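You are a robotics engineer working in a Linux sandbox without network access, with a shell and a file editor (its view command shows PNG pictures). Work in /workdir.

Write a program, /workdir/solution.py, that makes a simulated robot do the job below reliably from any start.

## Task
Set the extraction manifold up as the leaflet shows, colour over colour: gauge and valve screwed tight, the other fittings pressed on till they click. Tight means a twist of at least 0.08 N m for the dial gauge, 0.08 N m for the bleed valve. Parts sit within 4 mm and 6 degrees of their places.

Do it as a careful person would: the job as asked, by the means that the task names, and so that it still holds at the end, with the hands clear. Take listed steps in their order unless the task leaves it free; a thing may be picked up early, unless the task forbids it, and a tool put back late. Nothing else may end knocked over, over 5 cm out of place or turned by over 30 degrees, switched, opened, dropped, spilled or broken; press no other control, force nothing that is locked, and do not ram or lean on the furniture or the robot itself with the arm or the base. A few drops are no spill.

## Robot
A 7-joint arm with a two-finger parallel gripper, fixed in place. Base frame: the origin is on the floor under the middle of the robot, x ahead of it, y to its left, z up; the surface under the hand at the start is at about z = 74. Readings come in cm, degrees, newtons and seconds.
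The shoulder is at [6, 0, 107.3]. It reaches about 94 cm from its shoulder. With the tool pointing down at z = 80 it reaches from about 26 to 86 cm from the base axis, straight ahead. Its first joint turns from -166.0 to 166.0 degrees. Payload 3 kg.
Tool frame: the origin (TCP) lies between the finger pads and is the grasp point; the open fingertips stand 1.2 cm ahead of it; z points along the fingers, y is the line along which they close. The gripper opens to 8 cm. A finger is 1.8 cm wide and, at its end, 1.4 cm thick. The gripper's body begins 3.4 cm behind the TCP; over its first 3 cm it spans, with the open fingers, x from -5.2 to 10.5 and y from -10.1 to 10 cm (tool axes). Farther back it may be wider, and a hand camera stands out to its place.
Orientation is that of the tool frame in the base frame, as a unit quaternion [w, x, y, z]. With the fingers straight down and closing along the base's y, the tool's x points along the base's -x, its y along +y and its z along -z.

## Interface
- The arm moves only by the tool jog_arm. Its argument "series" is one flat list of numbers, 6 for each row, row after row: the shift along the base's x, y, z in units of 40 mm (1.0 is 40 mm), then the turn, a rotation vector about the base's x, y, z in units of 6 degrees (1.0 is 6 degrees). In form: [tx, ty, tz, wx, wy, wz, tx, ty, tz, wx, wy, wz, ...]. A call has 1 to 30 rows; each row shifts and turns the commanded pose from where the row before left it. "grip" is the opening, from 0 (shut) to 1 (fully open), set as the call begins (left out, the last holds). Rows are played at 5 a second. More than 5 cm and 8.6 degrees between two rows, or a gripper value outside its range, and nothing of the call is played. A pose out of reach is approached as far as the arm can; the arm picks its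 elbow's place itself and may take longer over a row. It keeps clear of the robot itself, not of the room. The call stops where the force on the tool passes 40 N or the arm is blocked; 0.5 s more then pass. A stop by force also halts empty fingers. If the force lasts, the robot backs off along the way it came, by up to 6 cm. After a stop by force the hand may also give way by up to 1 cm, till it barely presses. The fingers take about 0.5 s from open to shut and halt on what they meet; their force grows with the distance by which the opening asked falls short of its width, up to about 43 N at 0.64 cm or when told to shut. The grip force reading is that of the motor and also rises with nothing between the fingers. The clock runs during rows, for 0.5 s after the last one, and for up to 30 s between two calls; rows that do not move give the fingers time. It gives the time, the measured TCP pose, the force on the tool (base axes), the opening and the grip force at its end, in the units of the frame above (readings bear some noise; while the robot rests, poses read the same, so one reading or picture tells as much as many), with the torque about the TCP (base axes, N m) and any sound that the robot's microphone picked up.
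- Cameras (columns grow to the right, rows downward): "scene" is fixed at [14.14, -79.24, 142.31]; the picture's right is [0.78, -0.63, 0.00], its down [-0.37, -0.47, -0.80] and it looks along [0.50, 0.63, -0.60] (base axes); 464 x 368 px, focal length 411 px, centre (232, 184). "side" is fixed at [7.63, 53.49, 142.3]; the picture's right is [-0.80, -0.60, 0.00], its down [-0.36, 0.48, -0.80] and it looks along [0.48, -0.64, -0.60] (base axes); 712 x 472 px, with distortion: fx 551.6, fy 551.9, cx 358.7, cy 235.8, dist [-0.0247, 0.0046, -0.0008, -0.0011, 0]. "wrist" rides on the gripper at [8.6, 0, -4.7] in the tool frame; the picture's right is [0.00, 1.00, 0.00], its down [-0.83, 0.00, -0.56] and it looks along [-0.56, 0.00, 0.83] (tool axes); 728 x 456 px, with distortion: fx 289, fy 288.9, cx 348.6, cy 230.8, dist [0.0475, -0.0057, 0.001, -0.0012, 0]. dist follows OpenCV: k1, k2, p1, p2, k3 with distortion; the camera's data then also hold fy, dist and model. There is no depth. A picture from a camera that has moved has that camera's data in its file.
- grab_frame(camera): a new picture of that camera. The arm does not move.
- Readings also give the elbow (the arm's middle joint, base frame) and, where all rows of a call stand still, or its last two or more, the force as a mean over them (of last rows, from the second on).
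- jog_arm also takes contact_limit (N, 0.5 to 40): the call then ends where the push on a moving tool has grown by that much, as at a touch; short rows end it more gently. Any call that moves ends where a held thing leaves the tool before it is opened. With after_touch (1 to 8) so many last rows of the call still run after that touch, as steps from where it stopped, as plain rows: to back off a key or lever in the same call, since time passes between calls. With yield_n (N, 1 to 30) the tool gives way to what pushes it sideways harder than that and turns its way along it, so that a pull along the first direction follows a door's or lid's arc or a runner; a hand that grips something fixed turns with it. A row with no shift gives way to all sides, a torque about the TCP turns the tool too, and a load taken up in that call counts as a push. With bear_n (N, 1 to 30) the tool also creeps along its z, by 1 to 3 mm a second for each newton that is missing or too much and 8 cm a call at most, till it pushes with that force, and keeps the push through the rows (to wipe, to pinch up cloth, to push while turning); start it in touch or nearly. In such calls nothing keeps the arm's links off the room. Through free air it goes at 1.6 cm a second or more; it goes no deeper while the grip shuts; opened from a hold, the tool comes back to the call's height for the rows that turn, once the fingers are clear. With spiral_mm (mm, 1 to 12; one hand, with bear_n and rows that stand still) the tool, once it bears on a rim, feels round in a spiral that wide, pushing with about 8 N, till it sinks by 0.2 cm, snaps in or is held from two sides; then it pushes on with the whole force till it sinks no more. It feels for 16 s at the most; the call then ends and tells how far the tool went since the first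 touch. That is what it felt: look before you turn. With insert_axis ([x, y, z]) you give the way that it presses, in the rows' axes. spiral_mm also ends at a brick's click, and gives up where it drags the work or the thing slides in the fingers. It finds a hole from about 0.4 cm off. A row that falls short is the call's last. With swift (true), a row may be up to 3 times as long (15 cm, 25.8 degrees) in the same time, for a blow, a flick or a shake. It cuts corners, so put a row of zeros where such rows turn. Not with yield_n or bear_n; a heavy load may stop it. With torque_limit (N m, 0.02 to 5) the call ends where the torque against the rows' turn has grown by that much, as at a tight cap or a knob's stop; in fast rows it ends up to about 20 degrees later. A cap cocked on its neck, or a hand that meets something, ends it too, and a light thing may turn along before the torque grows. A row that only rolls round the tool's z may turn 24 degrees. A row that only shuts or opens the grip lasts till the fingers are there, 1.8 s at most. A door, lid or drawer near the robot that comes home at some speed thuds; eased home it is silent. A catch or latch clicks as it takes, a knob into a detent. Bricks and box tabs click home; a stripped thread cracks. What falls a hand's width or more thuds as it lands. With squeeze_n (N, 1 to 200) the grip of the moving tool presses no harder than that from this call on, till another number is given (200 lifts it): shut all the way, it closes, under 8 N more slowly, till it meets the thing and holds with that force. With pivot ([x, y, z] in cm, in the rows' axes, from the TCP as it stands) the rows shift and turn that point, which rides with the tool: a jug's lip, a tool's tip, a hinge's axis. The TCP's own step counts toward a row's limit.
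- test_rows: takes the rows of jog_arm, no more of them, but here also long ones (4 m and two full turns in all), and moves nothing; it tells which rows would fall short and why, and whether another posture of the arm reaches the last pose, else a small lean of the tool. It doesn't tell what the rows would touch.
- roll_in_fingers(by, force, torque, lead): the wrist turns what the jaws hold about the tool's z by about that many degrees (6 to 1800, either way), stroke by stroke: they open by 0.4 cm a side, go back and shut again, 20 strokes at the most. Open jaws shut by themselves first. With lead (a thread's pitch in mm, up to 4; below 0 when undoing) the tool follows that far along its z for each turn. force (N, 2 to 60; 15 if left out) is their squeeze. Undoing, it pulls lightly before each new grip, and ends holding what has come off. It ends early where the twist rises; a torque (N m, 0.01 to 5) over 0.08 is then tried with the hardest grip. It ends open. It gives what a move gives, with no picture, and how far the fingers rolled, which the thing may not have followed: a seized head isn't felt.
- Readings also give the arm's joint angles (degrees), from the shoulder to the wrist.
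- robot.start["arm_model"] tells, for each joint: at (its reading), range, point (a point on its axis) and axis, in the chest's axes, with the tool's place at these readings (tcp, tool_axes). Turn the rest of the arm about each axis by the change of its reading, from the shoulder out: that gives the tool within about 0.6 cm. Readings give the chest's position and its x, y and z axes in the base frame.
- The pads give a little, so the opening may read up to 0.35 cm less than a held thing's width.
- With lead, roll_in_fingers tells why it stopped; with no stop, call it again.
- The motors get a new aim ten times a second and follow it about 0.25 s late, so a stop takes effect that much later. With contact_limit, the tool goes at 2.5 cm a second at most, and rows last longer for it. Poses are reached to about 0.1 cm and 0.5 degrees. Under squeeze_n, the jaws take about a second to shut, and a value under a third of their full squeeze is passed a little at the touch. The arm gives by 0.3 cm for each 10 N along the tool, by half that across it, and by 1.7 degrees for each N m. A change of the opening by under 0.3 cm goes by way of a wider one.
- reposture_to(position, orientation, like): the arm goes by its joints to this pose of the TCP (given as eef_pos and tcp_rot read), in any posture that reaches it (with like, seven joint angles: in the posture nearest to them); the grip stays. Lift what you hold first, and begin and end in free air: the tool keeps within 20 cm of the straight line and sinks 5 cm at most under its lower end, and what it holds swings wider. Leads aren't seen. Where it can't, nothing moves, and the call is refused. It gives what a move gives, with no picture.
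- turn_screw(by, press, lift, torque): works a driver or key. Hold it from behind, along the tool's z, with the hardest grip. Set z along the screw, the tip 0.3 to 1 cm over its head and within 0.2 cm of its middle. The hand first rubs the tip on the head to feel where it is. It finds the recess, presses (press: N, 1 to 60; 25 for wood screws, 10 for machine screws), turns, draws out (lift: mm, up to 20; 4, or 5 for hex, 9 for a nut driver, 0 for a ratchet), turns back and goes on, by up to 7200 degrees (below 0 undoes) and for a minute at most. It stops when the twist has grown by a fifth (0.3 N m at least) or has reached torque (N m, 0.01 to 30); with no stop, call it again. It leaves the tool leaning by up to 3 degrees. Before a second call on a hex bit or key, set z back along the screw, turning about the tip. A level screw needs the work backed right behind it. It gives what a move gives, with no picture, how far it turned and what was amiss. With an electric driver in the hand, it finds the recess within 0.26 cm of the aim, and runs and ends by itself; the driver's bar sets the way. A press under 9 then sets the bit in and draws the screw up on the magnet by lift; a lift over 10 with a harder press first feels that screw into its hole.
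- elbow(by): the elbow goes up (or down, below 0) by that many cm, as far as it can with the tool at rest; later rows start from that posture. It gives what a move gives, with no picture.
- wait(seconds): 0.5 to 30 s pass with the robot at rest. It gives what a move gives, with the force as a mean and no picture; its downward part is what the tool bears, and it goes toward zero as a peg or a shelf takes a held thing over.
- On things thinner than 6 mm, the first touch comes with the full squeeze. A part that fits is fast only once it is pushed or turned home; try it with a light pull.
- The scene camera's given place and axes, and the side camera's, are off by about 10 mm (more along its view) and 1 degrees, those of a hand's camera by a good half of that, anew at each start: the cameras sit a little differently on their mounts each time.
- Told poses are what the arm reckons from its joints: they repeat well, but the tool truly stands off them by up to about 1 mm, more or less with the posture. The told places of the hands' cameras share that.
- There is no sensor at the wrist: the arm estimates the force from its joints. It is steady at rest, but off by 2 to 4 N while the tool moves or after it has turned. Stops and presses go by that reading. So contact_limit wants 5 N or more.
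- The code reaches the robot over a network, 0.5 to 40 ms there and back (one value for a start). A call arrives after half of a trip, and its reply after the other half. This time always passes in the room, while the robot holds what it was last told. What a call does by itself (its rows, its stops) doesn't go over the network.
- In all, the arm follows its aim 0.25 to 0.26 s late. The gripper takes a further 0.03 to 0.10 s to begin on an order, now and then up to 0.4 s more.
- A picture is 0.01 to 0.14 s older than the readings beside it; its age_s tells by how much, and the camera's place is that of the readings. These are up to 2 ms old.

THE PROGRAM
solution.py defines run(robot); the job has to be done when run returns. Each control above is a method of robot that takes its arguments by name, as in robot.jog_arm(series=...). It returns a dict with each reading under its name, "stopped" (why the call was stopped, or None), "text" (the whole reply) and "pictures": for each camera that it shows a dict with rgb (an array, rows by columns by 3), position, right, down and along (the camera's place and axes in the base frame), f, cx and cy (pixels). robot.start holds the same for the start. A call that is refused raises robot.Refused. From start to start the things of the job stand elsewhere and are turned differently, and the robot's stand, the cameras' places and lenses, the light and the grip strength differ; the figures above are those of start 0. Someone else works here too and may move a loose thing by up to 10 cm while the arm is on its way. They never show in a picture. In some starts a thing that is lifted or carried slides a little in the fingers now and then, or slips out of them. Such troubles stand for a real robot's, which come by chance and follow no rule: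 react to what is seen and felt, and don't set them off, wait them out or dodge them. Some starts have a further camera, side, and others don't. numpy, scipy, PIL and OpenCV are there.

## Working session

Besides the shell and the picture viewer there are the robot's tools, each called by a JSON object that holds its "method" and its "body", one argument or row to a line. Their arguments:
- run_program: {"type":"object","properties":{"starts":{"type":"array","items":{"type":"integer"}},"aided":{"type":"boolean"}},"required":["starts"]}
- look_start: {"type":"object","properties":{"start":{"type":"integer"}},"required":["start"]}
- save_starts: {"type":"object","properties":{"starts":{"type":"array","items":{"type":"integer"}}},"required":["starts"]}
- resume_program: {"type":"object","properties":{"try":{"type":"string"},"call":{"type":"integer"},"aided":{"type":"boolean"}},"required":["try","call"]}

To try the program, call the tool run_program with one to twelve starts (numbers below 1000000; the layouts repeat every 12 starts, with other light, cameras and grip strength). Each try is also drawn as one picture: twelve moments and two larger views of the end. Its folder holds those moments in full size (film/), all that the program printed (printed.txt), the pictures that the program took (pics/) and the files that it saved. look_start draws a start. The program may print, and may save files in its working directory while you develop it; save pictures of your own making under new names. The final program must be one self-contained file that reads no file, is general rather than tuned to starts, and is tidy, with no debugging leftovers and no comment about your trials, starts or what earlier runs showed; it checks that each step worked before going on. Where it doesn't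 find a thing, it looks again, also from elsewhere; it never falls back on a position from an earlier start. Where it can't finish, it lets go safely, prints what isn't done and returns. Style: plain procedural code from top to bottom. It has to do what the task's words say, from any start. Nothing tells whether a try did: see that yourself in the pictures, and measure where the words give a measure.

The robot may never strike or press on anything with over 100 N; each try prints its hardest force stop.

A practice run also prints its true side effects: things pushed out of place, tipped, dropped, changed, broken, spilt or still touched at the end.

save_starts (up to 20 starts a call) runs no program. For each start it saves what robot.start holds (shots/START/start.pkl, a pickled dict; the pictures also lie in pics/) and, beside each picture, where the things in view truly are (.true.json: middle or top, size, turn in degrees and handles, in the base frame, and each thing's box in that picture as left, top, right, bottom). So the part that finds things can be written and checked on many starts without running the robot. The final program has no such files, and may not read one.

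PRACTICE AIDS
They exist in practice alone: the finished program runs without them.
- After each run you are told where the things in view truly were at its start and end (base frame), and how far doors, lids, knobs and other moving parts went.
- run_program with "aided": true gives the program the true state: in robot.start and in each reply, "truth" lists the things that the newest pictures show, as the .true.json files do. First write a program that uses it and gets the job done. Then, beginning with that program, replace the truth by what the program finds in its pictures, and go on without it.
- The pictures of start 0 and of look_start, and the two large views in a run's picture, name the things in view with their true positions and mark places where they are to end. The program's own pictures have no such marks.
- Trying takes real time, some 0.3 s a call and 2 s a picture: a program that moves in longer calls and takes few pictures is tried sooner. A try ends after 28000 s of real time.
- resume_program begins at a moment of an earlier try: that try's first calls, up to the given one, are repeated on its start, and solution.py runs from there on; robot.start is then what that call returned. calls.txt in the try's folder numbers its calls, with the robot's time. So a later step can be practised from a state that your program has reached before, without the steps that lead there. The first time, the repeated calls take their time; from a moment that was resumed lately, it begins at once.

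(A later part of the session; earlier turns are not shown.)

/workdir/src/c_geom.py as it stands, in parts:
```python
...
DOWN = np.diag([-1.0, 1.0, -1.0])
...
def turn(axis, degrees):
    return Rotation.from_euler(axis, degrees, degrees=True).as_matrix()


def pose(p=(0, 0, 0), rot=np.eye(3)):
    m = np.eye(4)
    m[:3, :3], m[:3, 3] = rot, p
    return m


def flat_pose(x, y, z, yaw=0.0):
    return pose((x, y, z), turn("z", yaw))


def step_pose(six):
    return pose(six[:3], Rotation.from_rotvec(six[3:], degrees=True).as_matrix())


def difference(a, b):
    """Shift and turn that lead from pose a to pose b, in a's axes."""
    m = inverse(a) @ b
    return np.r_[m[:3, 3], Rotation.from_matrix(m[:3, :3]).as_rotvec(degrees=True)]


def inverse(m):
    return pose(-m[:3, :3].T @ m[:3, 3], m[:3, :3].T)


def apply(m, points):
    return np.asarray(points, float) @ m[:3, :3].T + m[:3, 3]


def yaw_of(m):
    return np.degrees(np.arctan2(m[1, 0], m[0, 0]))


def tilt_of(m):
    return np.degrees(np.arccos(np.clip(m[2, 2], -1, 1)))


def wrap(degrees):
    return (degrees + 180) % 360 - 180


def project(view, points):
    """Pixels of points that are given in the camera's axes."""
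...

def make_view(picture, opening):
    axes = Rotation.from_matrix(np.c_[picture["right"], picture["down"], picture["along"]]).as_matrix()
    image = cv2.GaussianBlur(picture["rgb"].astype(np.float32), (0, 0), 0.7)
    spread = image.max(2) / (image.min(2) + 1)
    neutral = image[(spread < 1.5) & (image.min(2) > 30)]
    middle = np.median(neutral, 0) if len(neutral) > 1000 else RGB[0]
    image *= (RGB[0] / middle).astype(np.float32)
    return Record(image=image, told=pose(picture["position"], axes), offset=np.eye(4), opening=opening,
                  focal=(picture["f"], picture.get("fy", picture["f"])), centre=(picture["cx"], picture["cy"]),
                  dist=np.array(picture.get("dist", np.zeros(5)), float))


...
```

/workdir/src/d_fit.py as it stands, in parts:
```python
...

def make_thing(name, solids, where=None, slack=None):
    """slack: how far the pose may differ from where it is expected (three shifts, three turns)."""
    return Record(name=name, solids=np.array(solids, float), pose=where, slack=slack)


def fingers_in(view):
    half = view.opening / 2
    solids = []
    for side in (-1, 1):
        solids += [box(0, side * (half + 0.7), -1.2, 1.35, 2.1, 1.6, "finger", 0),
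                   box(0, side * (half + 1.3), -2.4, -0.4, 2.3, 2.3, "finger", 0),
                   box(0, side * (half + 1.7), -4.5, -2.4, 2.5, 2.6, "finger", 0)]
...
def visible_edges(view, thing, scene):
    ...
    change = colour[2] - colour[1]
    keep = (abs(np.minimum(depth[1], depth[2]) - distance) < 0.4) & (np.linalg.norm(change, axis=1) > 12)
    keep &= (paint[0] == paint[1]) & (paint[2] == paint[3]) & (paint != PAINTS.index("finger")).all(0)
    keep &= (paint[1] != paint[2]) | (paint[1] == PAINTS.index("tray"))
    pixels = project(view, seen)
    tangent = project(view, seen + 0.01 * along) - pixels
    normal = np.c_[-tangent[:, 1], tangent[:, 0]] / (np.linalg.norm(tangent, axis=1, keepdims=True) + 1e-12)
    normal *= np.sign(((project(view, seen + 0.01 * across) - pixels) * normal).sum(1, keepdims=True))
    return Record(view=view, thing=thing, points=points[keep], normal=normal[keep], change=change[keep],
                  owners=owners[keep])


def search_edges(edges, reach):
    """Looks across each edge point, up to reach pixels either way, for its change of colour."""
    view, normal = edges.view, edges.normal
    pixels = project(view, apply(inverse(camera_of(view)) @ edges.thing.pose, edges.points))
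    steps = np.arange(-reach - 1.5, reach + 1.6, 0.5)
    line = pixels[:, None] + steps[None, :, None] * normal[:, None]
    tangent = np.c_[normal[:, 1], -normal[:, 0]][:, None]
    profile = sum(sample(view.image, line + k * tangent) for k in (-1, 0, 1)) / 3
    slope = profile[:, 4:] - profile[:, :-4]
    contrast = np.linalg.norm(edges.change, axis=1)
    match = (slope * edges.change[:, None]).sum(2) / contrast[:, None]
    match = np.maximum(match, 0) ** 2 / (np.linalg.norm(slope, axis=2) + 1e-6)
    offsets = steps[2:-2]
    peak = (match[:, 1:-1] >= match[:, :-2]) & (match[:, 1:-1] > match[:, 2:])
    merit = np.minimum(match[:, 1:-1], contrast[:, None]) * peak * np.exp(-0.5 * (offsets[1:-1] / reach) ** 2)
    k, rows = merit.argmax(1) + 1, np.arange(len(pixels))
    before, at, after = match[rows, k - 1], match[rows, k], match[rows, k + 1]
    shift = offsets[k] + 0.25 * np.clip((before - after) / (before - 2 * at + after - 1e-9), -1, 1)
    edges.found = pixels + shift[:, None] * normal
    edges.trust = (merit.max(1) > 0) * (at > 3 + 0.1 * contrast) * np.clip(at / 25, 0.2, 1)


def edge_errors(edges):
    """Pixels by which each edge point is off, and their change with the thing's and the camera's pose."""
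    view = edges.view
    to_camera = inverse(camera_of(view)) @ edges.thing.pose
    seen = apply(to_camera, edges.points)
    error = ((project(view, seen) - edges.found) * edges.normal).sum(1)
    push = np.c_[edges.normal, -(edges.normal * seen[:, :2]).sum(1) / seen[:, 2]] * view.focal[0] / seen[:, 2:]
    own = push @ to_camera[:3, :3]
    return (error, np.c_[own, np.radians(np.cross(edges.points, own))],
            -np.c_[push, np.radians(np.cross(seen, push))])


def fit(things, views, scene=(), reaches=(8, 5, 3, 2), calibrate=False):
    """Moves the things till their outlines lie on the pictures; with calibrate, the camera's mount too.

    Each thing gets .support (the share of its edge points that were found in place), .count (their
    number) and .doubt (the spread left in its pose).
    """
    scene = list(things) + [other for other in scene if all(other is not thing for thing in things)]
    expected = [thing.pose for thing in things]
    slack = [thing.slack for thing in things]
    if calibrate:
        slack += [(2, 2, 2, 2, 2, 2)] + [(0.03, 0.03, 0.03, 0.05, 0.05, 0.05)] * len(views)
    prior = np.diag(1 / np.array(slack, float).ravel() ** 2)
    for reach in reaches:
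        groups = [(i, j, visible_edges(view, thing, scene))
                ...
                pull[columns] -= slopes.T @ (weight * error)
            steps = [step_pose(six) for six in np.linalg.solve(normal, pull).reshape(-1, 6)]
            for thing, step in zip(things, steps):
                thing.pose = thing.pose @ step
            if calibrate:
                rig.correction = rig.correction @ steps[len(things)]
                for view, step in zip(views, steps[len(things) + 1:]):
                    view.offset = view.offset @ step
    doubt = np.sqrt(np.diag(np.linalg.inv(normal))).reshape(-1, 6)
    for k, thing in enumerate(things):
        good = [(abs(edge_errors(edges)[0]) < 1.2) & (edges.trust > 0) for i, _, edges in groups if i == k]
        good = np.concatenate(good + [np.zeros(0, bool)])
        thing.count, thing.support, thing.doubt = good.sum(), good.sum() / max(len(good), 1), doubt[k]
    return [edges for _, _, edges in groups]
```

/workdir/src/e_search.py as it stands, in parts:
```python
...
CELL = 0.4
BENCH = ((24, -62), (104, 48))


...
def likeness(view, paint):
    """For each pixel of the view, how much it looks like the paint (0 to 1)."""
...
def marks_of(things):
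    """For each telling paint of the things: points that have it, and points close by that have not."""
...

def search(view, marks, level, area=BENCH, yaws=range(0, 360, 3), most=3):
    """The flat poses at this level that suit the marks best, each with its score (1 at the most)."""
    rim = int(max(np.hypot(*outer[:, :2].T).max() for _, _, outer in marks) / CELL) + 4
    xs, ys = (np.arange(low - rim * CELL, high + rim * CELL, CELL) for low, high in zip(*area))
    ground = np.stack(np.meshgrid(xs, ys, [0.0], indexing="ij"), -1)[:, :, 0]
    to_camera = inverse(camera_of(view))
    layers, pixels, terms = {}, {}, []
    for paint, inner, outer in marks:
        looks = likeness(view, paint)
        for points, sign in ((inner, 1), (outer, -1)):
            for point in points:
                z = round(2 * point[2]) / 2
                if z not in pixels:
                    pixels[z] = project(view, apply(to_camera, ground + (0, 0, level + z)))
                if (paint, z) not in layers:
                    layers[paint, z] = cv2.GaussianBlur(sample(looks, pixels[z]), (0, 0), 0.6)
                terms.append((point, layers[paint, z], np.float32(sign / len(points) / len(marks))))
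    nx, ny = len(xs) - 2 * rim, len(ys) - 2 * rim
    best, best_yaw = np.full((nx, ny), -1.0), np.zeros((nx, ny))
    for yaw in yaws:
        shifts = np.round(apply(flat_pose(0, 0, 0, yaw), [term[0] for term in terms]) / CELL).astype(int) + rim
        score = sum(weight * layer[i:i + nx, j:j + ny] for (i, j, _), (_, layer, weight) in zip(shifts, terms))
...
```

```bash
cd /workdir; cat > src/b_models.py <<'E'
# ---------------------------------------------------------------- what the things look like

PAINT = dict(table=(92, 97, 100), white=(185, 185, 176), red=(160, 36, 32), yellow=(185, 155, 25),
             green=(32, 110, 55), blue=(40, 82, 165), brass=(125, 90, 18), grey=(105, 110, 116),
             black=(36, 36, 37), shade=(60, 62, 58), steel=(112, 114, 118), tray=(106, 111, 116),
             label=(170, 145, 25), colour=(100, 100, 70), finger=(0, 0, 0), glass=(0, 0, 0))
PAINTS = list(PAINT)
RGB = np.array(list(PAINT.values()), float)
COLOURS = ("red", "yellow", "green", "blue")


def box(x, y, z0, z1, length, width, paint, fit=1):
    """An upright box. With fit=0 it hides things and is in the way, but its edges are not looked for."""
    return [0, x, y, z0, z1, length / 2, width / 2, PAINTS.index(paint), fit]


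def rod(x, y, z0, z1, diameter, paint, fit=1):
    return [1, x, y, z0, z1, diameter / 2, diameter / 2, PAINTS.index(paint), fit]


def spot(x, y, z, diameter, paint, fit=1):
    return rod(x, y, z, z + 0.01, diameter, paint, fit)


def frame(z0, z1, length, width, bar, paint, fit=1):
    return ([box(0, j * (width - bar) / 2, z0, z1, length, bar, paint, fit) for j in (-1, 1)]
            + [box(i * (length - bar) / 2, 0, z0, z1, bar, width - 2 * bar, paint, fit) for i in (-1, 1)])


# A thing's x runs along its length, to the right as the leaflet shows it; y points to its back.
ROW_Y = -2.0
ROW_X = dict(zip(COLOURS, (-4.8, -1.6, 1.6, 4.8)))
CORNERS = ((-1, -1), (1, -1), (1, 1), (-1, 1))

TANK = frame(0, 11.4, 21.0, 10.5, 0.85, "glass", 0) + [box(5.5, -5.26, 1.8, 3.0, 6.95, 0.02, "label")]
TANK += [spot(8.8 * i, 3.6 * j, 0.04, 1.44, "black") for i, j in CORNERS]

RACK = [box(0, 0, 0, 0.3, 18.7, 8.2, "white"), box(0, -0.08, 4.2, 4.65, 16.0, 7.0, "white"),
        box(0, -2, 0.4, 1.1, 13.0, 2.8, "white", 0), box(0, 1.35, 4.65, 9.75, 4.4, 0.9, "white")]
RACK += [rod(7.3 * i, 2.8 * j, 0.4, 4.2, 0.8, "white", 0) for i, j in CORNERS]
RACK += [spot(x, -0.38, 4.68, 0.95, c) for c, x in ROW_X.items()]
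RACK += [spot(x, ROW_Y, 4.65, 1.75, "shade") for x in ROW_X.values()]

GASKET = frame(0.6, 1.05, 21.8, 11.3, 1.3, "black") + frame(0, 0.6, 21.8, 11.3, 0.3, "black")

LID = [box(0, 0, 2.65, 3.77, 21.38, 10.88, "white"), box(-1.1, 1.0, 3.8, 6.0, 3.2, 1.0, "white", 0)]
LID += [rod(8.9 * i, 3.65 * j, 0, 2.6, 0.9, "white", 0) for i, j in CORNERS]
LID += [spot(x, -4.2, 3.81, 0.95, c) for c, x in ROW_X.items()]
LID += [rod(x, ROW_Y, 3.8, 4.6, 1.41, c) for c, x in ROW_X.items()]
LID += [rod(x, ROW_Y, 3.8, 4.6, 1.41, "grey") for x in (-8.0, 8.0)]
LID += [rod(-7.2, 2.8, 3.8, 4.6, 1.85, "brass"), rod(3.4, 2.8, 3.8, 4.6, 1.65, "brass"),
        rod(8.4, 2.8, 3.8, 4.6, 1.55, "brass")]

TRAY = [box(0, 0, 0, 2.0, 21.6, 10.0, "tray")]
STAND = [box(0, 0, 0, 3.1, 18.05, 9.05, "tray")]
LEAFLET = [box(0, 0.1, 0, 30.0, 42.0, 0.2, "white")]
LEAFLET_LEAN = 28

# The small parts have their origin at their lower tip.
GAUGE = [rod(0, 0, 0, 1.8, 1.0, "brass", 0), rod(0, 0, 1.77, 3.75, 4.07, "black"), spot(0, 0, 3.8, 3.7, "white")]
VALVE = [rod(0, 0, 0, 0.8, 0.8, "brass"), rod(0, 0, 0.8, 2.1, 1.2, "brass"), rod(0, 0, 2.1, 3.3, 2.4, "brass")]
NIPPLE = [rod(0, 0, 0, 0.75, 0.6, "brass"), rod(0, 0, 0.75, 1.75, 1.5, "steel"), rod(0, 0, 1.75, 4.3, 0.85, "steel")]
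STOPPER = [rod(0, 0, 0, 0.7, 0.4, "black"), rod(0, 0, 0.7, 2.3, 1.22, "black")]


def stopcock(colour):
    return [rod(0, 0, 0, 0.7, 0.4, "steel", 0), rod(0, 0, 0.7, 2.98, 1.15, "steel", 0),
            rod(0, 0, 2.98, 3.79, 1.18, colour), box(0, -1.34, 1.02, 2.95, 0.4, 0.5, colour),
            box(0, -0.15, 1.6, 2.35, 0.75, 1.9, colour, 0)]


def tube(colour):
    return [rod(0, 0, 6.3, 7.87, 1.58, colour), spot(0, 0, 7.87, 1.58, "shade", 0), rod(0, 0, 0, 8.6, 1.6, "glass", 0)]


def cartridge(colour):
    return [rod(0, 0, 0, 0.8, 0.4, "white"), rod(0, 0, 0.8, 4.57, 1.5, "white"), rod(0, 0, 4.57, 6.14, 1.5, colour),
            rod(0, 0, 6.14, 6.8, 1.5, "white"), rod(0, 0, 6.8, 7.0, 2.1, "white")]


E
python3 - <<'E'
s=open('src/c_geom.py').read()
old=s[s.index('def make_view'):]
new='''# The wrist camera as its place in the tool's frame is told; rig holds what the calibration adds.
TOLD_MOUNT = pose((8.58, 0.02, -4.68), turn("y", -34.25) @ turn("z", 90))
rig = Record(correction=np.eye(4), gain=None, view=None)


def make_view(picture, opening):
    """A picture with its camera's data, toned so that the bench always has the same grey."""
    axes = Rotation.from_matrix(np.c_[picture["right"], picture["down"], picture["along"]]).as_matrix()
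    image = cv2.GaussianBlur(picture["rgb"].astype(np.float32), (0, 0), 0.7)
    if rig.gain is None:
        rig.gain = (RGB[0] / np.median(image[:len(image) * 2 // 3], (0, 1))).astype(np.float32)
    return Record(image=image * rig.gain, told=pose(picture["position"], axes), offset=np.eye(4), opening=opening,
                  focal=(picture["f"], picture.get("fy", picture["f"])), centre=(picture["cx"], picture["cy"]),
                  dist=np.array(picture.get("dist", np.zeros(5)), float))


def camera_of(view):
    return view.told @ rig.correction @ view.offset


def tool_of(view):
    return view.told @ inverse(TOLD_MOUNT)


def pixels_of(view, points):
    return project(view, apply(inverse(camera_of(view)), points))


'''
s=s.replace(old,new)
s=s.replace('''def step_pose(six):''','''def raised(m, height):
    return pose((0, 0, height)) @ m


def step_pose(six):''')
open('src/c_geom.py','w').write(s)

s=open('src/d_fit.py').read()
s=s.replace('''def make_thing(name, solids, where=None, slack=None):
    """slack: how far the pose may differ from where it is expected (three shifts, three turns)."""
    return Record(name=name, solids=np.array(solids, float), pose=where, slack=slack)
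''','''def make_thing(name, solids, where=None, slack=None):
    """slack: how far the pose may differ from where it is expected (three shifts, three turns).
    base: the thing that it rests on or in, if that is not the bench."""
    return Record(name=name, solids=np.array(solids, float), pose=where, slack=slack, base=None)


def corners_of(thing):
    """The eight corners of the box round each solid, in the base frame."""
    return apply(thing.pose, [[(x + i * hx, y + j * hy, z) for i, j in CORNERS for z in (z0, z1)]
                              for _, x, y, z0, z1, hx, hy, _, _ in thing.solids])
''')
s=s.replace('''    return Record(view=view, thing=thing, points=points[keep], normal=normal[keep], change=change[keep],
                  owners=owners[keep])''','''    return Record(view=view, thing=thing, points=points[keep], normal=normal[keep], change=change[keep],
                  owners=owners[keep], found=pixels[keep])''')
s=s.replace('''    pixels = project(view, apply(inverse(camera_of(view)) @ edges.thing.pose, edges.points))
    steps''','''    pixels = edges.found
    steps''')
old=s[s.index("    doubt = np.sqrt(np.diag"):]
s=s.replace(old,'''    return [edges for _, _, edges in groups]


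def support_of(edges):
    """The share of the edge points that were found in place, in the direction where it is smallest."""
    error, slopes, _ = edge_errors(edges)
    telling = slopes[:, :3] ** 2
    good = (abs(error) < 1.2) & (edges.trust > 0)
    spare = 0.05 * telling.sum() + 3 * telling.max()
    return min((telling[good].sum(0) + spare * good.mean()) / (telling.sum(0) + spare)) * min(1, good.sum() / 15)


''')
s=s.replace('''    """Moves the things till their outlines lie on the pictures; with calibrate, the camera's mount too.

    Each thing gets .support (the share of its edge points that were found in place), .count (their
    number) and .doubt (the spread left in its pose).
    """''','''    """Moves the things till their outlines lie on the pictures; with calibrate, the camera's mount too."""''')
open('src/d_fit.py','w').write(s)

s=open('src/e_search.py').read()
s=s.replace('''def search(view, marks, level, area=BENCH, yaws=range(0, 360, 3), most=3):
    """The flat poses at this level that suit the marks best, each with its score (1 at the most)."""
''','''def uncovered(view, things):
    """1 for the pixels that none of the things covers, else 0."""
    mask = np.ones(view.image.shape[:2], np.float32)
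    for thing in things:
        for solid, corners in zip(thing.solids, corners_of(thing)):
            if PAINTS[int(solid[7])] != "glass":
                cv2.fillConvexPoly(mask, cv2.convexHull(np.round(pixels_of(view, corners)).astype(np.int32)), 0)
    return mask


def search(view, marks, level, area, yaws, mask, most=3):
    """The flat poses at this level that suit the marks best, each with its score (1 at the most)."""
''')
s=s.replace("looks = likeness(view, paint)\n","looks = likeness(view, paint) * mask\n")
s=s.replace("    to_camera = inverse(camera_of(view))\n    layers","    layers")
s=s.replace("project(view, apply(to_camera, ground + (0, 0, level + z)))","pixels_of(view, ground + (0, 0, level + z))")
s=s.replace("BENCH = ((24, -62), (104, 48))\n","")
open('src/e_search.py','w').write(s)
E
cat > src/f_arm.py <<'E'
# ---------------------------------------------------------------- moving the arm

SHOULDER = np.array([6.0, 0.0, 107.3])
REST = [[0.0] * 6]
arm = Record(robot=None, pose=None, aim=None, opening=8.0, told="", held=None, hold=None, grasp=None)
world = Record(things=[], level=74.0)


class Trouble(Exception):
    """A step did not go as it should."""


def note(reply):
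    w, x, y, z = reply["tcp_rot"]
    arm.pose = pose(reply["eef_pos"], Rotation.from_quat([x, y, z, w]).as_matrix())
    arm.opening, arm.told = reply["grip_width"], reply.get("text", "")
    if arm.held:
        arm.held.pose = arm.pose @ arm.hold
    return reply


def rows_between(a, b, pace):
    shift = b[:3, 3] - a[:3, 3]
    twist = Rotation.from_matrix(b[:3, :3] @ a[:3, :3].T).as_rotvec(degrees=True)
    n = int(max(1, np.ceil(np.linalg.norm(shift) / pace), np.ceil(np.linalg.norm(twist) / 7)))
    return [[*shift / 4 / n, *twist / 6 / n]] * n


def move(*targets, pace=4.0, **options):
    """Moves the tool through the poses, pace cm a row. Tells whether a contact limit ended the move."""
    rows = sum((rows_between(a, b, pace) + REST for a, b in zip((arm.aim,) + targets, targets)), [])
    stopped = None
    while rows and not stopped:
        stopped = note(arm.robot.jog_arm(series=np.ravel(rows[:30]).tolist(), **options))["stopped"]
        rows = rows[30:]
    lag = difference(targets[-1], arm.pose)
    if stopped or np.linalg.norm(lag[:3]) > 1:
        arm.aim = arm.pose
    else:
        arm.aim = targets[-1] @ step_pose(lag * (0 if "contact_limit" in options else 0.3))
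    if arm.held and arm.opening < arm.grasp.width - 0.45:
        lost, arm.held = arm.held, None
        raise Trouble(f"the {lost.name} slipped out of the fingers")
    if stopped and "contact_limit" not in options:
        raise Trouble(f"the arm was {stopped}")
    return bool(stopped)


def set_fingers(opening, squeeze=200):
    note(arm.robot.jog_arm(series=REST[0] * 2, grip=opening / 8, squeeze_n=squeeze))


def hand_pose(point, yaw=0, lean=0):
    """A tool pose in a thing's frame. At yaw 0 the camera is at the thing's front and the fingers close
    along its length; lean lowers the camera's side."""
    return pose(point, turn("z", 90 + yaw) @ turn("y", -lean) @ DOWN)


def heading(tool):
    """The hand's turn about the vertical; 0 with its camera toward the robot."""
    turned = np.arctan2(-tool[0, 1], tool[1, 1]) - np.arctan2(tool[1, 3], tool[0, 3])
    return wrap(np.degrees(turned) - 45) + 45


def overreach(tool):
    """By how much the wrist would be too far from the shoulder."""
    wrist = tool[:3, 3] - 20.7 * tool[:3, 2] - SHOULDER
    along = wrist @ tool[:3, 2]
    return np.hypot(along, np.linalg.norm(wrist - along * tool[:3, 2]) - 8.8) - 70.8


def within_reach(tool):
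    """The pose, drawn toward the robot as far as need be."""
    while overreach(tool) > 0 and np.hypot(*tool[:2, 3]) > 40:
        tool = pose(np.r_[-0.5 * tool[:2, 3] / np.hypot(*tool[:2, 3]), 0]) @ tool
    return tool


def block(x, y, z, step):
    axes = [np.linspace(low, high, int(np.ceil((high - low) / step)) + 1) for low, high in (x, y, z)]
    return np.stack(np.meshgrid(*axes), -1).reshape(-1, 3)


HAND = np.vstack([block((-5.2, 3.4), (-10.1, 10.1), (-11, -3.4), 1.1), block((3.4, 10.6), (-3, 3), (-11, -3.4), 1.1),
                  block((-7, 7), (-7, 7), (-27, -11), 3.5)])


def finger_points(opening):
    half = opening / 2
    finger = np.vstack([block((-0.9, 0.9), (half, half + 1.4), (0, 1.2), 0.45),
                        block((-1, 1), (half, half + 1.7), (-1, -0.4), 0.5),
                        block((-1.1, 1.1), (half + 0.3, half + 2.6), (-3.4, -1.6), 0.6)])
    return np.vstack([finger, finger * (1, -1, 1)])


def gap(points, things):
    """The smallest distance from the points to the bench or to one of the things."""
    least = points[:, 2].min() - world.level
    for thing in things:
        if np.linalg.norm(points.mean(0) - thing.pose[:3, 3]) < 60:
            p, s = apply(inverse(thing.pose), points)[:, None], thing.solids
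            dx, dy = abs(p[..., 0] - s[:, 1]), abs(p[..., 1] - s[:, 2])
            side = np.where(s[:, 0] == 1, np.hypot(dx, dy) - s[:, 5], np.maximum(dx - s[:, 5], dy - s[:, 6]))
            least = min(least, np.maximum(side, np.maximum(s[:, 3] - p[..., 2], p[..., 2] - s[:, 4])).min())
    return least


def others(*left_out):
    return [thing for thing in world.things if thing.pose is not None and all(thing is not x for x in left_out)]


def room_at(tool, opening, part):
    """How much room there is to spare with the tool at this pose: below 0 it is too tight or too far."""
    if not -110 < heading(tool) < 195:
        return -20
    reach = -max(overreach(tool), overreach(raised(tool, 9)))
    if reach < -0.5:
        return 3 * reach
    return min(3 * reach, gap(apply(tool, HAND), others(part)) - 0.8,
               gap(apply(tool, finger_points(opening)), others(part)))


def aloft(tool):
    """The pose at the height where the hand and what it holds pass over everything on the bench."""
    points = np.vstack([HAND, finger_points(8)])
    if arm.held:
        points = np.vstack([points, *corners_of(make_thing("load", arm.held.solids, arm.hold))])
    tops = [corners_of(thing)[..., 2].max() for thing in others(arm.held) if thing.name != "leaflet"]
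    top = max(tops + [world.level + 11.5])
    return raised(tool, top + 2.5 - apply(tool, points)[:, 2].min())


def travel(target, **options):
    """Goes to the target over the top of everything."""
    height = max(aloft(arm.aim)[2, 3], aloft(target)[2, 3])
    start, end = (within_reach(raised(m, max(0, height - m[2, 3]))) for m in (arm.aim, target))
    if np.linalg.norm(start[:2, 3] - end[:2, 3]) < 1 and np.linalg.norm(difference(arm.aim, target)[3:]) < 8:
        move(target, pace=2.5, **options)
        return
    swing = heading(end) - heading(start)
    halfway = pose((start[:3, 3] + end[:3, 3]) / 2, turn("z", swing / 2) @ start[:3, :3])
    move(*[start] * int(start[2, 3] > arm.aim[2, 3] + 0.1), *[halfway] * int(abs(swing) > 130), end, **options)
    if np.linalg.norm(end[:3, 3] - target[:3, 3]) > 0.05:
        move(target, pace=2.5)


E
cat > src/g_look.py <<'E'
# ---------------------------------------------------------------- finding things

ON_BENCH = (1, 1, 0.1, 0.15, 0.15, 4)
BORNE_OUT = 0.45
FRONT = flat_pose(0, 0, 0, -90)
OUTLOOKS = [pose((x, y, z), DOWN) for x, y, z in
            ((46, -24, 105), (58, 10, 105), (38, 10, 104), (62, -28, 105), (34, -34, 104), (48, -6, 112))]


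def look():
    picture = arm.robot.grab_frame(camera="wrist")["pictures"]["wrist"]
    rig.view = make_view(picture, arm.opening)
    if arm.held:
        arm.held.pose = tool_of(rig.view) @ arm.hold
    return rig.view


def look_from(tool, **options):
    travel(within_reach(tool), **options)
    return look()


def riders(thing):
    """Everything that rests on or in the thing, directly or not."""
    direct = [other for other in world.things if other.base is thing]
    return direct + [rider for other in direct for rider in riders(other)]


def put(thing, where):
    """Gives the thing a new pose; what rests on it goes along."""
    shift = where if thing.pose is None else where @ inverse(thing.pose)
    for rider in riders(thing):
        rider.pose = where @ rider.slot if rider.pose is None else shift @ rider.pose
    thing.pose = where


def contents(thing):
    """The parts that stand in a tray or stand: they say more about its place than its own grey edges."""
    return riders(thing) if thing.name in ("tray", "stand") else []


def solids_of(thing):
    rows = [thing.solids]
    for part in contents(thing):
        rows.append(part.solids + np.r_[0, part.slot[:3, 3], part.slot[2, 3], 0, 0, 0, 0])
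    return np.vstack(rows)


def fitted(thing, view, where, slack=None, reaches=(8, 5, 3, 2)):
    """The thing's pose near where, as the picture shows it, and how well the picture bears that out."""
    trial = make_thing(thing.name, solids_of(thing), where, slack or thing.slack)
    groups = fit([trial], [view], others(thing, *contents(thing)), reaches)
    return trial.pose, support_of(groups[0]) if groups else 0


def seen(thing, view, slack=None):
    """Tells whether the picture shows the thing about where it is expected, and refines its pose."""
    where, support = fitted(thing, view, thing.pose, slack)
    if support > BORNE_OUT:
        put(thing, where)
    return support > BORNE_OUT


def candidates(thing, view, tilt=np.eye(4)):
    """The places in the picture where the thing may stand, facing the robot more or less."""
    camera = camera_of(view)
    ahead = camera[:2, 3] + 22 * camera[:2, 2] / max(np.linalg.norm(camera[:2, 2]), 0.3)
    area = np.maximum(ahead - 36, (24, -60)), np.minimum(ahead + 36, (100, 45))
    level = world.level if thing.base is None else thing.pose[2, 3]
    group = [base_of(thing)] + riders(base_of(thing))
    mask = uncovered(view, [fingers_in(view)] + others(*group))
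    marks = marks_of([make_thing(thing.name, solids_of(thing), tilt)])
    return [(score, where @ tilt) for score, where in search(view, marks, level, area, range(-165, -14, 3), mask)]


def base_of(thing):
    return base_of(thing.base) if thing.base else thing


def spotted(thing, view):
    """Searches the whole picture for the thing. What it rests on is taken to have moved with it."""
    fits = [fitted(thing, view, where, reaches=(6, 4, 3, 2)) for score, where in candidates(thing, view) if score > 0.2]
    where, support = max(fits, key=lambda result: result[1], default=(None, 0))
    if support > BORNE_OUT:
        base = base_of(thing)
        put(base, where if base is thing else where @ inverse(thing.pose) @ base.pose)
    return support > BORNE_OUT


def search_bench(thing):
    """Looks for the thing from one place after another, the nearest first."""
    near = arm.aim if thing.pose is None else thing.pose @ pose((0, -12, 0))
    for outlook in sorted(OUTLOOKS, key=lambda m: np.linalg.norm(m[:2, 3] - near[:2, 3])):
        if spotted(thing, look_from(raised(outlook, max(0, aloft(outlook)[2, 3] - outlook[2, 3])))):
            return
    raise Trouble(f"the {thing.name} is nowhere to be seen")


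def aimed_at(point, yaw, lean, distance):
    """The tool pose, in a thing's frame, from which the camera looks at this point."""
    camera = hand_pose((0, 0, 0), yaw, lean) @ TOLD_MOUNT
    return hand_pose(np.subtract(point, camera[:3, 3] + distance * camera[:3, 2]), yaw, lean)


def calibrated(lid, first_view):
    """Finds where the camera really sits on the hand, from pictures of the lid taken from several sides."""
    views, start = [first_view], lid.pose
    lid.slack = (2, 2, 0.5, 0.3, 0.3, 4)
    for yaw, lean, distance in ((0, 0, 26), (-55, 12, 23), (0, 22, 25), (55, -5, 21), (100, -20, 21), (90, 15, 23)):
        view = look_from(start @ aimed_at((0, -1, 3.8), yaw, lean, distance))
        where, support = fitted(lid, view, lid.pose, (1, 1, 1, 1, 1, 2), (16, 10, 6, 3, 2))
        if support < BORNE_OUT:
            return False
        view.offset = inverse(camera_of(view)) @ lid.pose @ inverse(where) @ camera_of(view)
        views.append(view)
        fit([lid], views, reaches=(3, 2), calibrate=True)
    lid.slack = ON_BENCH
    world.level = lid.pose[2, 3]
    return all(np.linalg.norm(view.offset[:3, 3]) < 0.15 for view in views)


E
cat > dev/e7.py <<'E'
import pickle
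def run(robot):
    np.set_printoptions(precision=3,suppress=True,linewidth=200)
    arm.robot=robot; note(robot.start); arm.aim=arm.pose
    lid=make_thing('lid',LID,None,ON_BENCH); world.things=[lid]
    make_view(robot.start['pictures']['wrist'],8); rig.gain=None
    global look
    look0=look; LOG=[]
    def look():
        v=look0(); LOG.append(v); return v
    v=look_from(OUTLOOKS[0]); print('spotted',spotted(lid,v),lid.pose[:3,3],yaw_of(lid.pose))
    print('calibrated',calibrated(lid,v),difference(np.eye(4),rig.correction),lid.pose[:3,3],yaw_of(lid.pose),tilt_of(lid.pose))
    print(np.array([difference(np.eye(4),v.offset) for v in LOG]))
    for k in (3,1,2): look_from(OUTLOOKS[k])
    for v in LOG: v.image=v.image.astype(np.float16)
    pickle.dump(([vars(v) for v in LOG],rig.correction,world.level,lid.pose),open('views.pkl','wb'))
E
cat > dev/mk.sh <<'E'
#!/bin/bash
cd /workdir; cat src/*.py "$@" > solution.py
E
bash dev/mk.sh dev/e7.py; python3 -c "import solution"
```

```text
(no output)
```

{"method": "run_program", "body": {
  "starts": [10,13,14,15,16,18]
}}

```text
start 10: the program crashed; ended at 1 s after 2 calls; force stops 0; side effects: none; picture: runs/012_start10/film.png
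truly, at the start (base frame, cm): manifold tank middle [61.6, -9.6, 79.7], turned -100.0 degrees; collection rack middle [69.9, 13.5, 78.9], turned -91.0 degrees; tank gasket middle [53.8, 15.4, 74.5], turned -92.0 degrees; manifold lid middle [70.2, -35.1, 77.0], turned -85.0 degrees; red banded tube middle [85.3, 12.7, 78.9], turned -118.0 degrees; yellow banded tube middle [89.5, 20.5, 78.9], turned -118.0 degrees; green banded tube middle [83.2, 8.8, 78.9], turned -118.0 degrees; blue banded tube middle [87.4, 16.6, 78.9], turned -118.0 degrees; dial gauge middle [43.5, -16.0, 77.1], turned -67.0 degrees; bleed valve middle [46.5, -23.2, 76.9], turned -67.0 degrees; hose nipple middle [48.2, -27.2, 77.4], turned -67.0 degrees; port stopper middle [44.9, -33.4, 76.5], turned -67.0 degrees; port stopper middle [49.9, -31.3, 76.5], turned -67.0 degrees; red stopcock middle [39.5, -21.3, 77.2], turned -67.0 degrees; yellow stopcock middle [42.8, -29.5, 77.2], turned -67.0 degrees; green stopcock middle [37.8, -17.3, 77.2], turned -67.0 degrees
truly, at the end (base frame, cm): manifold tank middle [61.6, -9.6, 79.7], turned -100.0 degrees; collection rack middle [69.9, 13.5, 78.9], turned -91.0 degrees; tank gasket middle [53.8, 15.4, 74.5], turned -92.0 degrees; manifold lid middle [70.2, -35.1, 77.0], turned -85.0 degrees; red banded tube middle [85.3, 12.7, 78.9], turned -118.0 degrees; yellow banded tube middle [89.5, 20.5, 78.9], turned -118.0 degrees; green banded tube middle [83.2, 8.8, 78.9], turned -118.0 degrees; blue banded tube middle [87.4, 16.6, 78.9], turned -118.0 degrees; dial gauge middle [43.5, -16.0, 77.1], turned -67.0 degrees; bleed valve middle [46.5, -23.2, 76.9], turned -67.0 degrees; hose nipple middle [48.2, -27.2, 77.4], turned -67.0 degrees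; port stopper middle [44.9, -33.4, 76.5], turned -67.0 degrees; port stopper middle [49.9, -31.3, 76.5], turned -67.0 degrees; red stopcock middle [39.5, -21.3, 77.2], turned -67.0 degrees; yellow stopcock middle [42.8, -29.5, 77.2], turned -67.0 degrees; green stopcock middle [37.8, -17.3, 77.2], turned -67.0 degrees
Traceback (most recent call last):
  File "solution.py", line 755, in run
    v=look_from(OUTLOOKS[0]); print('spotted',spotted(lid,v),lid.pose[:3,3],yaw_of(lid.pose))
                                                             ~~~~~~~~^^^^^^
TypeError: 'NoneType' object is not subscriptable

start 13: the program ran to its end; ended at 24 s after 20 calls; force stops 0; side effects: none; picture: runs/012_start13/film.png
truly, at the start (base frame, cm): manifold tank middle [54.4, -11.4, 79.7], turned -95.0 degrees; collection rack middle [69.3, 13.5, 78.9], turned -90.0 degrees; tank gasket middle [47.6, 17.5, 74.5], turned -102.0 degrees; manifold lid middle [69.1, -39.2, 77.0], turned -96.0 degrees; red banded tube middle [85.1, 14.2, 78.9], turned -95.0 degrees; yellow banded tube middle [85.9, 22.9, 78.9], turned -95.0 degrees; green banded tube middle [84.7, 9.8, 78.9], turned -95.0 degrees; blue banded tube middle [85.5, 18.5, 78.9], turned -95.0 degrees; dial gauge middle [57.9, -30.2, 77.1], turned -101.0 degrees; bleed valve middle [56.5, -37.8, 76.9], turned -101.0 degrees; hose nipple middle [55.6, -42.1, 77.4], turned -101.0 degrees; port stopper middle [49.5, -45.4, 76.5], turned -101.0 degrees; port stopper middle [54.8, -46.5, 76.5], turned -101.0 degrees; red stopcock middle [51.6, -32.4, 77.2], turned -101.0 degrees; yellow stopcock middle [49.9, -41.0, 77.2], turned -101.0 degrees; green stopcock middle [52.4, -28.1, 77.2],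 turned -101.0 degrees
truly, at the end (base frame, cm): manifold tank middle [54.4, -11.4, 79.7], turned -95.0 degrees; collection rack middle [69.3, 13.5, 78.9], turned -90.0 degrees; tank gasket middle [47.6, 17.5, 74.5], turned -102.0 degrees; manifold lid middle [69.1, -39.2, 77.0], turned -96.0 degrees; red banded tube middle [85.1, 14.2, 78.9], turned -95.0 degrees; yellow banded tube middle [85.9, 22.9, 78.9], turned -95.0 degrees; green banded tube middle [84.7, 9.8, 78.9], turned -95.0 degrees; blue banded tube middle [85.5, 18.5, 78.9], turned -95.0 degrees; dial gauge middle [57.9, -30.2, 77.1], turned -101.0 degrees; bleed valve middle [56.5, -37.8, 76.9], turned -101.0 degrees; hose nipple middle [55.6, -42.1, 77.4], turned -101.0 degrees; port stopper middle [49.5, -45.4, 76.5], turned -101.0 degrees; port stopper middle [54.8, -46.5, 76.5], turned -101.0 degrees; red stopcock middle [51.6, -32.4, 77.2], turned -101.0 degrees; yellow stopcock middle [49.9, -41.0, 77.2], turned -101.0 degrees; green stopcock middle [52.4, -28.1, 77.2], turned -101.0 degrees
spotted True [ 69.203 -39.25   74.144] -96.260649851024
calibrated True [-0.501 -0.169  0.144  0.204  0.556 -0.377] [ 69.027 -39.157  73.903] -95.69002173094826 0.32157605522186705
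[[ 0.001 -0.002 -0.     0.002  0.001 -0.001]
 [ 0.006 -0.     0.     0.001  0.004  0.002]
 [-0.017  0.009  0.013 -0.01  -0.014 -0.001]
 [ 0.018 -0.018 -0.003  0.024  0.018  0.002]
 [-0.003  0.01   0.016 -0.014 -0.003 -0.003]
 [-0.011 -0.01  -0.01   0.007 -0.008 -0.008]
 [ 0.005  0.012 -0.017 -0.009  0.003  0.007]]

start 14: the program ran to its end; ended at 27 s after 20 calls; force stops 0; side effects: none; picture: runs/012_start14/film.png
truly, at the start (base frame, cm): manifold tank middle [59.5, -10.9, 79.7], turned -74.0 degrees; collection rack middle [69.1, 14.8, 78.9], turned -90.0 degrees; tank gasket middle [55.0, 19.0, 74.5], turned -102.0 degrees; manifold lid middle [70.9, -38.9, 77.0], turned -94.0 degrees; red banded tube middle [83.9, 11.1, 78.9], turned -84.0 degrees; yellow banded tube middle [83.0, 19.9, 78.9], turned -84.0 degrees; green banded tube middle [84.3, 6.7, 78.9], turned -84.0 degrees; blue banded tube middle [83.4, 15.5, 78.9], turned -84.0 degrees; dial gauge middle [49.2, -28.7, 77.1], turned -71.0 degrees; bleed valve middle [51.7, -36.1, 76.9], turned -71.0 degrees; hose nipple middle [53.1, -40.2, 77.4], turned -71.0 degrees; port stopper middle [49.4, -46.1, 76.5], turned -71.0 degrees; port stopper middle [54.5, -44.4, 76.5], turned -71.0 degrees; red stopcock middle [44.8, -33.8, 77.2], turned -71.0 degrees; yellow stopcock middle [47.6, -42.1, 77.2], turned -71.0 degrees; green stopcock middle [43.4, -29.6, 77.2], turned -71.0 degrees
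truly, at the end (base frame, cm): manifold tank middle [59.5, -10.9, 79.7], turned -74.0 degrees; collection rack middle [69.1, 14.8, 78.9], turned -90.0 degrees; tank gasket middle [55.0, 19.0, 74.5], turned -102.0 degrees; manifold lid middle [70.9, -38.9, 77.0], turned -94.0 degrees; red banded tube middle [83.9, 11.1, 78.9], turned -84.0 degrees; yellow banded tube middle [83.0, 19.9, 78.9], turned -84.0 degrees; green banded tube middle [84.3, 6.7, 78.9], turned -84.0 degrees; blue banded tube middle [83.4, 15.5, 78.9], turned -84.0 degrees; dial gauge middle [49.2, -28.7, 77.1], turned -71.0 degrees; bleed valve middle [51.7, -36.1, 76.9], turned -71.0 degrees; hose nipple middle [53.1, -40.2, 77.4], turned -71.0 degrees; port stopper middle [49.4, -46.1, 76.5], turned -71.0 degrees; port stopper middle [54.5, -44.4, 76.5], turned -71.0 degrees; red stopcock middle [44.8, -33.8, 77.2], turned -71.0 degrees; yellow stopcock middle [47.6, -42.1, 77.2], turned -71.0 degrees; green stopcock middle [43.4, -29.6, 77.2], turned -71.0 degrees
spotted True [ 70.271 -38.814  74.171] -93.83046672796442
calibrated True [-0.356  0.538  0.821  0.16   0.135  0.07 ] [ 70.809 -38.909  73.94 ] -93.77961687084758 0.3031126654463369
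[[ 0.002  0.    -0.005 -0.005 -0.001 -0.001]
 [-0.003 -0.012 -0.013  0.012 -0.002 -0.004]
 [ 0.006 -0.009  0.012  0.008  0.009  0.003]
 [-0.004  0.008 -0.    -0.001 -0.006  0.001]
 [-0.001  0.007  0.02  -0.013  0.002 -0.   ]
 [-0.    -0.003  0.003  0.004  0.004 -0.002]
 [ 0.001  0.009 -0.017 -0.006 -0.006  0.003]]

start 15: the program ran to its end; ended at 24 s after 20 calls; force stops 0; side effects: none; picture: runs/012_start15/film.png
truly, at the start (base frame, cm): manifold tank middle [59.6, -10.2, 79.7], turned -94.0 degrees; collection rack middle [68.4, 15.3, 78.9], turned -88.0 degrees; tank gasket middle [43.1, 10.4, 74.5], turned -94.0 degrees; manifold lid middle [67.9, -38.7, 77.0], turned -114.0 degrees; red banded tube middle [86.0, 16.9, 78.9], turned -71.0 degrees; yellow banded tube middle [83.0, 25.1, 78.9], turned -71.0 degrees; green banded tube middle [87.5, 12.7, 78.9], turned -71.0 degrees; blue banded tube middle [84.5, 21.0, 78.9], turned -71.0 degrees; dial gauge middle [52.6, -28.2, 77.1], turned -102.0 degrees; bleed valve middle [50.9, -35.8, 76.9], turned -102.0 degrees; hose nipple middle [50.0, -40.1, 77.4], turned -102.0 degrees; port stopper middle [43.8, -43.3, 76.5], turned -102.0 degrees; port stopper middle [49.1, -44.4, 76.5], turned -102.0 degrees; red stopcock middle [46.2, -30.3, 77.2], turned -102.0 degrees; yellow stopcock middle [44.3, -38.9, 77.2], turned -102.0 degrees; green stopcock middle [47.1, -26.0, 77.2], turned -102.0 degrees
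truly, at the end (base frame, cm): manifold tank middle [59.6, -10.2, 79.7], turned -94.0 degrees; collection rack middle [68.4, 15.3, 78.9], turned -88.0 degrees; tank gasket middle [43.1, 10.4, 74.5], turned -94.0 degrees; manifold lid middle [67.9, -38.7, 77.0], turned -114.0 degrees; red banded tube middle [86.0, 16.9, 78.9], turned -71.0 degrees; yellow banded tube middle [83.0, 25.1, 78.9], turned -71.0 degrees; green banded tube middle [87.5, 12.7, 78.9], turned -71.0 degrees; blue banded tube middle [84.5, 21.0, 78.9], turned -71.0 degrees; dial gauge middle [52.6, -28.2, 77.1], turned -102.0 degrees; bleed valve middle [50.9, -35.8, 76.9], turned -102.0 degrees; hose nipple middle [50.0, -40.1, 77.4], turned -102.0 degrees; port stopper middle [43.8, -43.3, 76.5], turned -102.0 degrees; port stopper middle [49.1, -44.4, 76.5], turned -102.0 degrees; red stopcock middle [46.2, -30.3, 77.2], turned -102.0 degrees; yellow stopcock middle [44.3, -38.9, 77.2], turned -102.0 degrees; green stopcock middle [47.1, -26.0, 77.2], turned -102.0 degrees
spotted True [ 67.794 -39.234  74.207] -114.83440563659957
calibrated True [ 0.242 -0.131  0.755 -0.045  0.013 -0.39 ] [ 67.906 -38.707  73.916] -114.27072599148785 0.3062594815320441
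[[ 0.007 -0.005 -0.004  0.009  0.009  0.001]
 [ 0.008 -0.016  0.006  0.022  0.006  0.003]
 [-0.007  0.008  0.018 -0.011 -0.007  0.004]
 [ 0.004  0.01  -0.017 -0.009  0.002 -0.002]
 [ 0.004  0.009  0.018 -0.016  0.007 -0.007]
 [-0.006 -0.001 -0.011 -0.001 -0.004 -0.009]
 [-0.01  -0.004 -0.01   0.006 -0.014  0.01 ]]

start 16: the program ran to its end; ended at 26 s after 20 calls; force stops 0; side effects: none; picture: runs/012_start16/film.png
truly, at the start (base frame, cm): manifold tank middle [56.8, -9.4, 79.7], turned -70.0 degrees; collection rack middle [68.5, 17.8, 78.9], turned -93.0 degrees; tank gasket middle [52.9, 16.8, 74.5], turned -73.0 degrees; manifold lid middle [69.6, -37.5, 77.0], turned -117.0 degrees; red banded tube middle [86.1, 16.2, 78.9], turned -77.0 degrees; yellow banded tube middle [84.1, 24.8, 78.9], turned -77.0 degrees; green banded tube middle [87.1, 11.9, 78.9], turned -77.0 degrees; blue banded tube middle [85.1, 20.5, 78.9], turned -77.0 degrees; dial gauge middle [54.9, -29.9, 77.1], turned -103.0 degrees; bleed valve middle [53.1, -37.5, 76.9], turned -103.0 degrees; hose nipple middle [52.1, -41.8, 77.4], turned -103.0 degrees; port stopper middle [45.8, -44.8, 76.5], turned -103.0 degrees; port stopper middle [51.1, -46.1, 76.5], turned -103.0 degrees; red stopcock middle [48.5, -31.9, 77.2], turned -103.0 degrees; yellow stopcock middle [46.4, -40.5, 77.2], turned -103.0 degrees; green stopcock middle [49.5, -27.6, 77.2], turned -103.0 degrees
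truly, at the end (base frame, cm): manifold tank middle [56.8, -9.4, 79.7], turned -70.0 degrees; collection rack middle [68.5, 17.8, 78.9], turned -93.0 degrees; tank gasket middle [52.9, 16.8, 74.5], turned -73.0 degrees; manifold lid middle [69.6, -37.5, 77.0], turned -117.0 degrees; red banded tube middle [86.1, 16.2, 78.9], turned -77.0 degrees; yellow banded tube middle [84.1, 24.8, 78.9], turned -77.0 degrees; green banded tube middle [87.1, 11.9, 78.9], turned -77.0 degrees; blue banded tube middle [85.1, 20.5, 78.9], turned -77.0 degrees; dial gauge middle [54.9, -29.9, 77.1], turned -103.0 degrees; bleed valve middle [53.1, -37.5, 76.9], turned -103.0 degrees; hose nipple middle [52.1, -41.8, 77.4], turned -103.0 degrees; port stopper middle [45.8, -44.8, 76.5], turned -103.0 degrees; port stopper middle [51.1, -46.1, 76.5], turned -103.0 degrees; red stopcock middle [48.5, -31.9, 77.2], turned -103.0 degrees; yellow stopcock middle [46.4, -40.5, 77.2], turned -103.0 degrees; green stopcock middle [49.5, -27.6, 77.2], turned -103.0 degrees
spotted True [ 69.679 -37.52   74.199] -116.80298616430548
calibrated True [-0.255 -0.342  0.816 -0.405  0.193  0.11 ] [ 69.648 -37.436  73.887] -117.25257201528598 0.2437890723008396
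[[ 0.006 -0.014  0.002  0.029  0.016  0.01 ]
 [-0.006  0.009 -0.005 -0.013 -0.015  0.002]
 [-0.007  0.013  0.009 -0.02  -0.017  0.008]
 [ 0.018 -0.002 -0.017  0.01   0.028 -0.008]
 [ 0.003  0.002  0.023 -0.007  0.006 -0.009]
 [-0.012 -0.007 -0.009  0.002 -0.01  -0.01 ]
 [-0.002 -0.    -0.002 -0.001 -0.007  0.006]]

start 18: the program ran to its end; ended at 26 s after 20 calls; force stops 0; side effects: none; picture: runs/012_start18/film.png
truly, at the start (base frame, cm): manifold tank middle [56.7, -11.1, 79.7], turned -62.0 degrees; collection rack middle [67.9, 16.5, 78.9], turned -90.0 degrees; tank gasket middle [50.4, 18.9, 74.5], turned -90.0 degrees; manifold lid middle [74.3, -34.6, 77.0], turned -89.0 degrees; red banded tube middle [85.2, 16.8, 78.9], turned -80.0 degrees; yellow banded tube middle [83.7, 25.5, 78.9], turned -80.0 degrees; green banded tube middle [86.0, 12.5, 78.9], turned -80.0 degrees; blue banded tube middle [84.5, 21.1, 78.9], turned -80.0 degrees; dial gauge middle [59.4, -32.6, 77.1], turned -89.0 degrees; bleed valve middle [59.6, -40.4, 76.9], turned -89.0 degrees; hose nipple middle [59.7, -44.8, 77.4], turned -89.0 degrees; port stopper middle [54.3, -49.3, 76.5], turned -89.0 degrees; port stopper middle [59.7, -49.2, 76.5], turned -89.0 degrees; red stopcock middle [53.7, -36.1, 77.2], turned -89.0 degrees; yellow stopcock middle [53.8, -44.9, 77.2], turned -89.0 degrees; green stopcock middle [53.6, -31.7, 77.2], turned -89.0 degrees
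truly, at the end (base frame, cm): manifold tank middle [56.7, -11.1, 79.7], turned -62.0 degrees; collection rack middle [67.9, 16.5, 78.9], turned -90.0 degrees; tank gasket middle [50.4, 18.9, 74.5], turned -90.0 degrees; manifold lid middle [74.3, -34.6, 77.0], turned -89.0 degrees; red banded tube middle [85.2, 16.8, 78.9], turned -80.0 degrees; yellow banded tube middle [83.7, 25.5, 78.9], turned -80.0 degrees; green banded tube middle [86.0, 12.5, 78.9], turned -80.0 degrees; blue banded tube middle [84.5, 21.1, 78.9], turned -80.0 degrees; dial gauge middle [59.4, -32.6, 77.1], turned -89.0 degrees; bleed valve middle [59.6, -40.4, 76.9], turned -89.0 degrees; hose nipple middle [59.7, -44.8, 77.4], turned -89.0 degrees; port stopper middle [54.3, -49.3, 76.5], turned -89.0 degrees; port stopper middle [59.7, -49.2, 76.5], turned -89.0 degrees; red stopcock middle [53.7, -36.1, 77.2], turned -89.0 degrees; yellow stopcock middle [53.8, -44.9, 77.2], turned -89.0 degrees; green stopcock middle [53.6, -31.7, 77.2], turned -89.0 degrees
spotted True [ 72.81  -34.369  73.88 ] -88.03422674155091
calibrated True [ 0.021  0.471 -0.46  -0.72   0.075  0.014] [ 74.31  -34.595  73.928] -88.50638320394566 0.2843209970580534
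[[-0.002 -0.006  0.001  0.015 -0.006  0.001]
 [ 0.021  0.008 -0.009 -0.015  0.022 -0.   ]
 [-0.012 -0.004  0.021  0.006 -0.01   0.003]
 [-0.001  0.001 -0.015  0.001 -0.007 -0.004]
 [ 0.011  0.005  0.023 -0.009  0.019  0.001]
 [ 0.005 -0.011 -0.005  0.016  0.007  0.001]
 [-0.021  0.007 -0.015 -0.015 -0.025 -0.002]]
```

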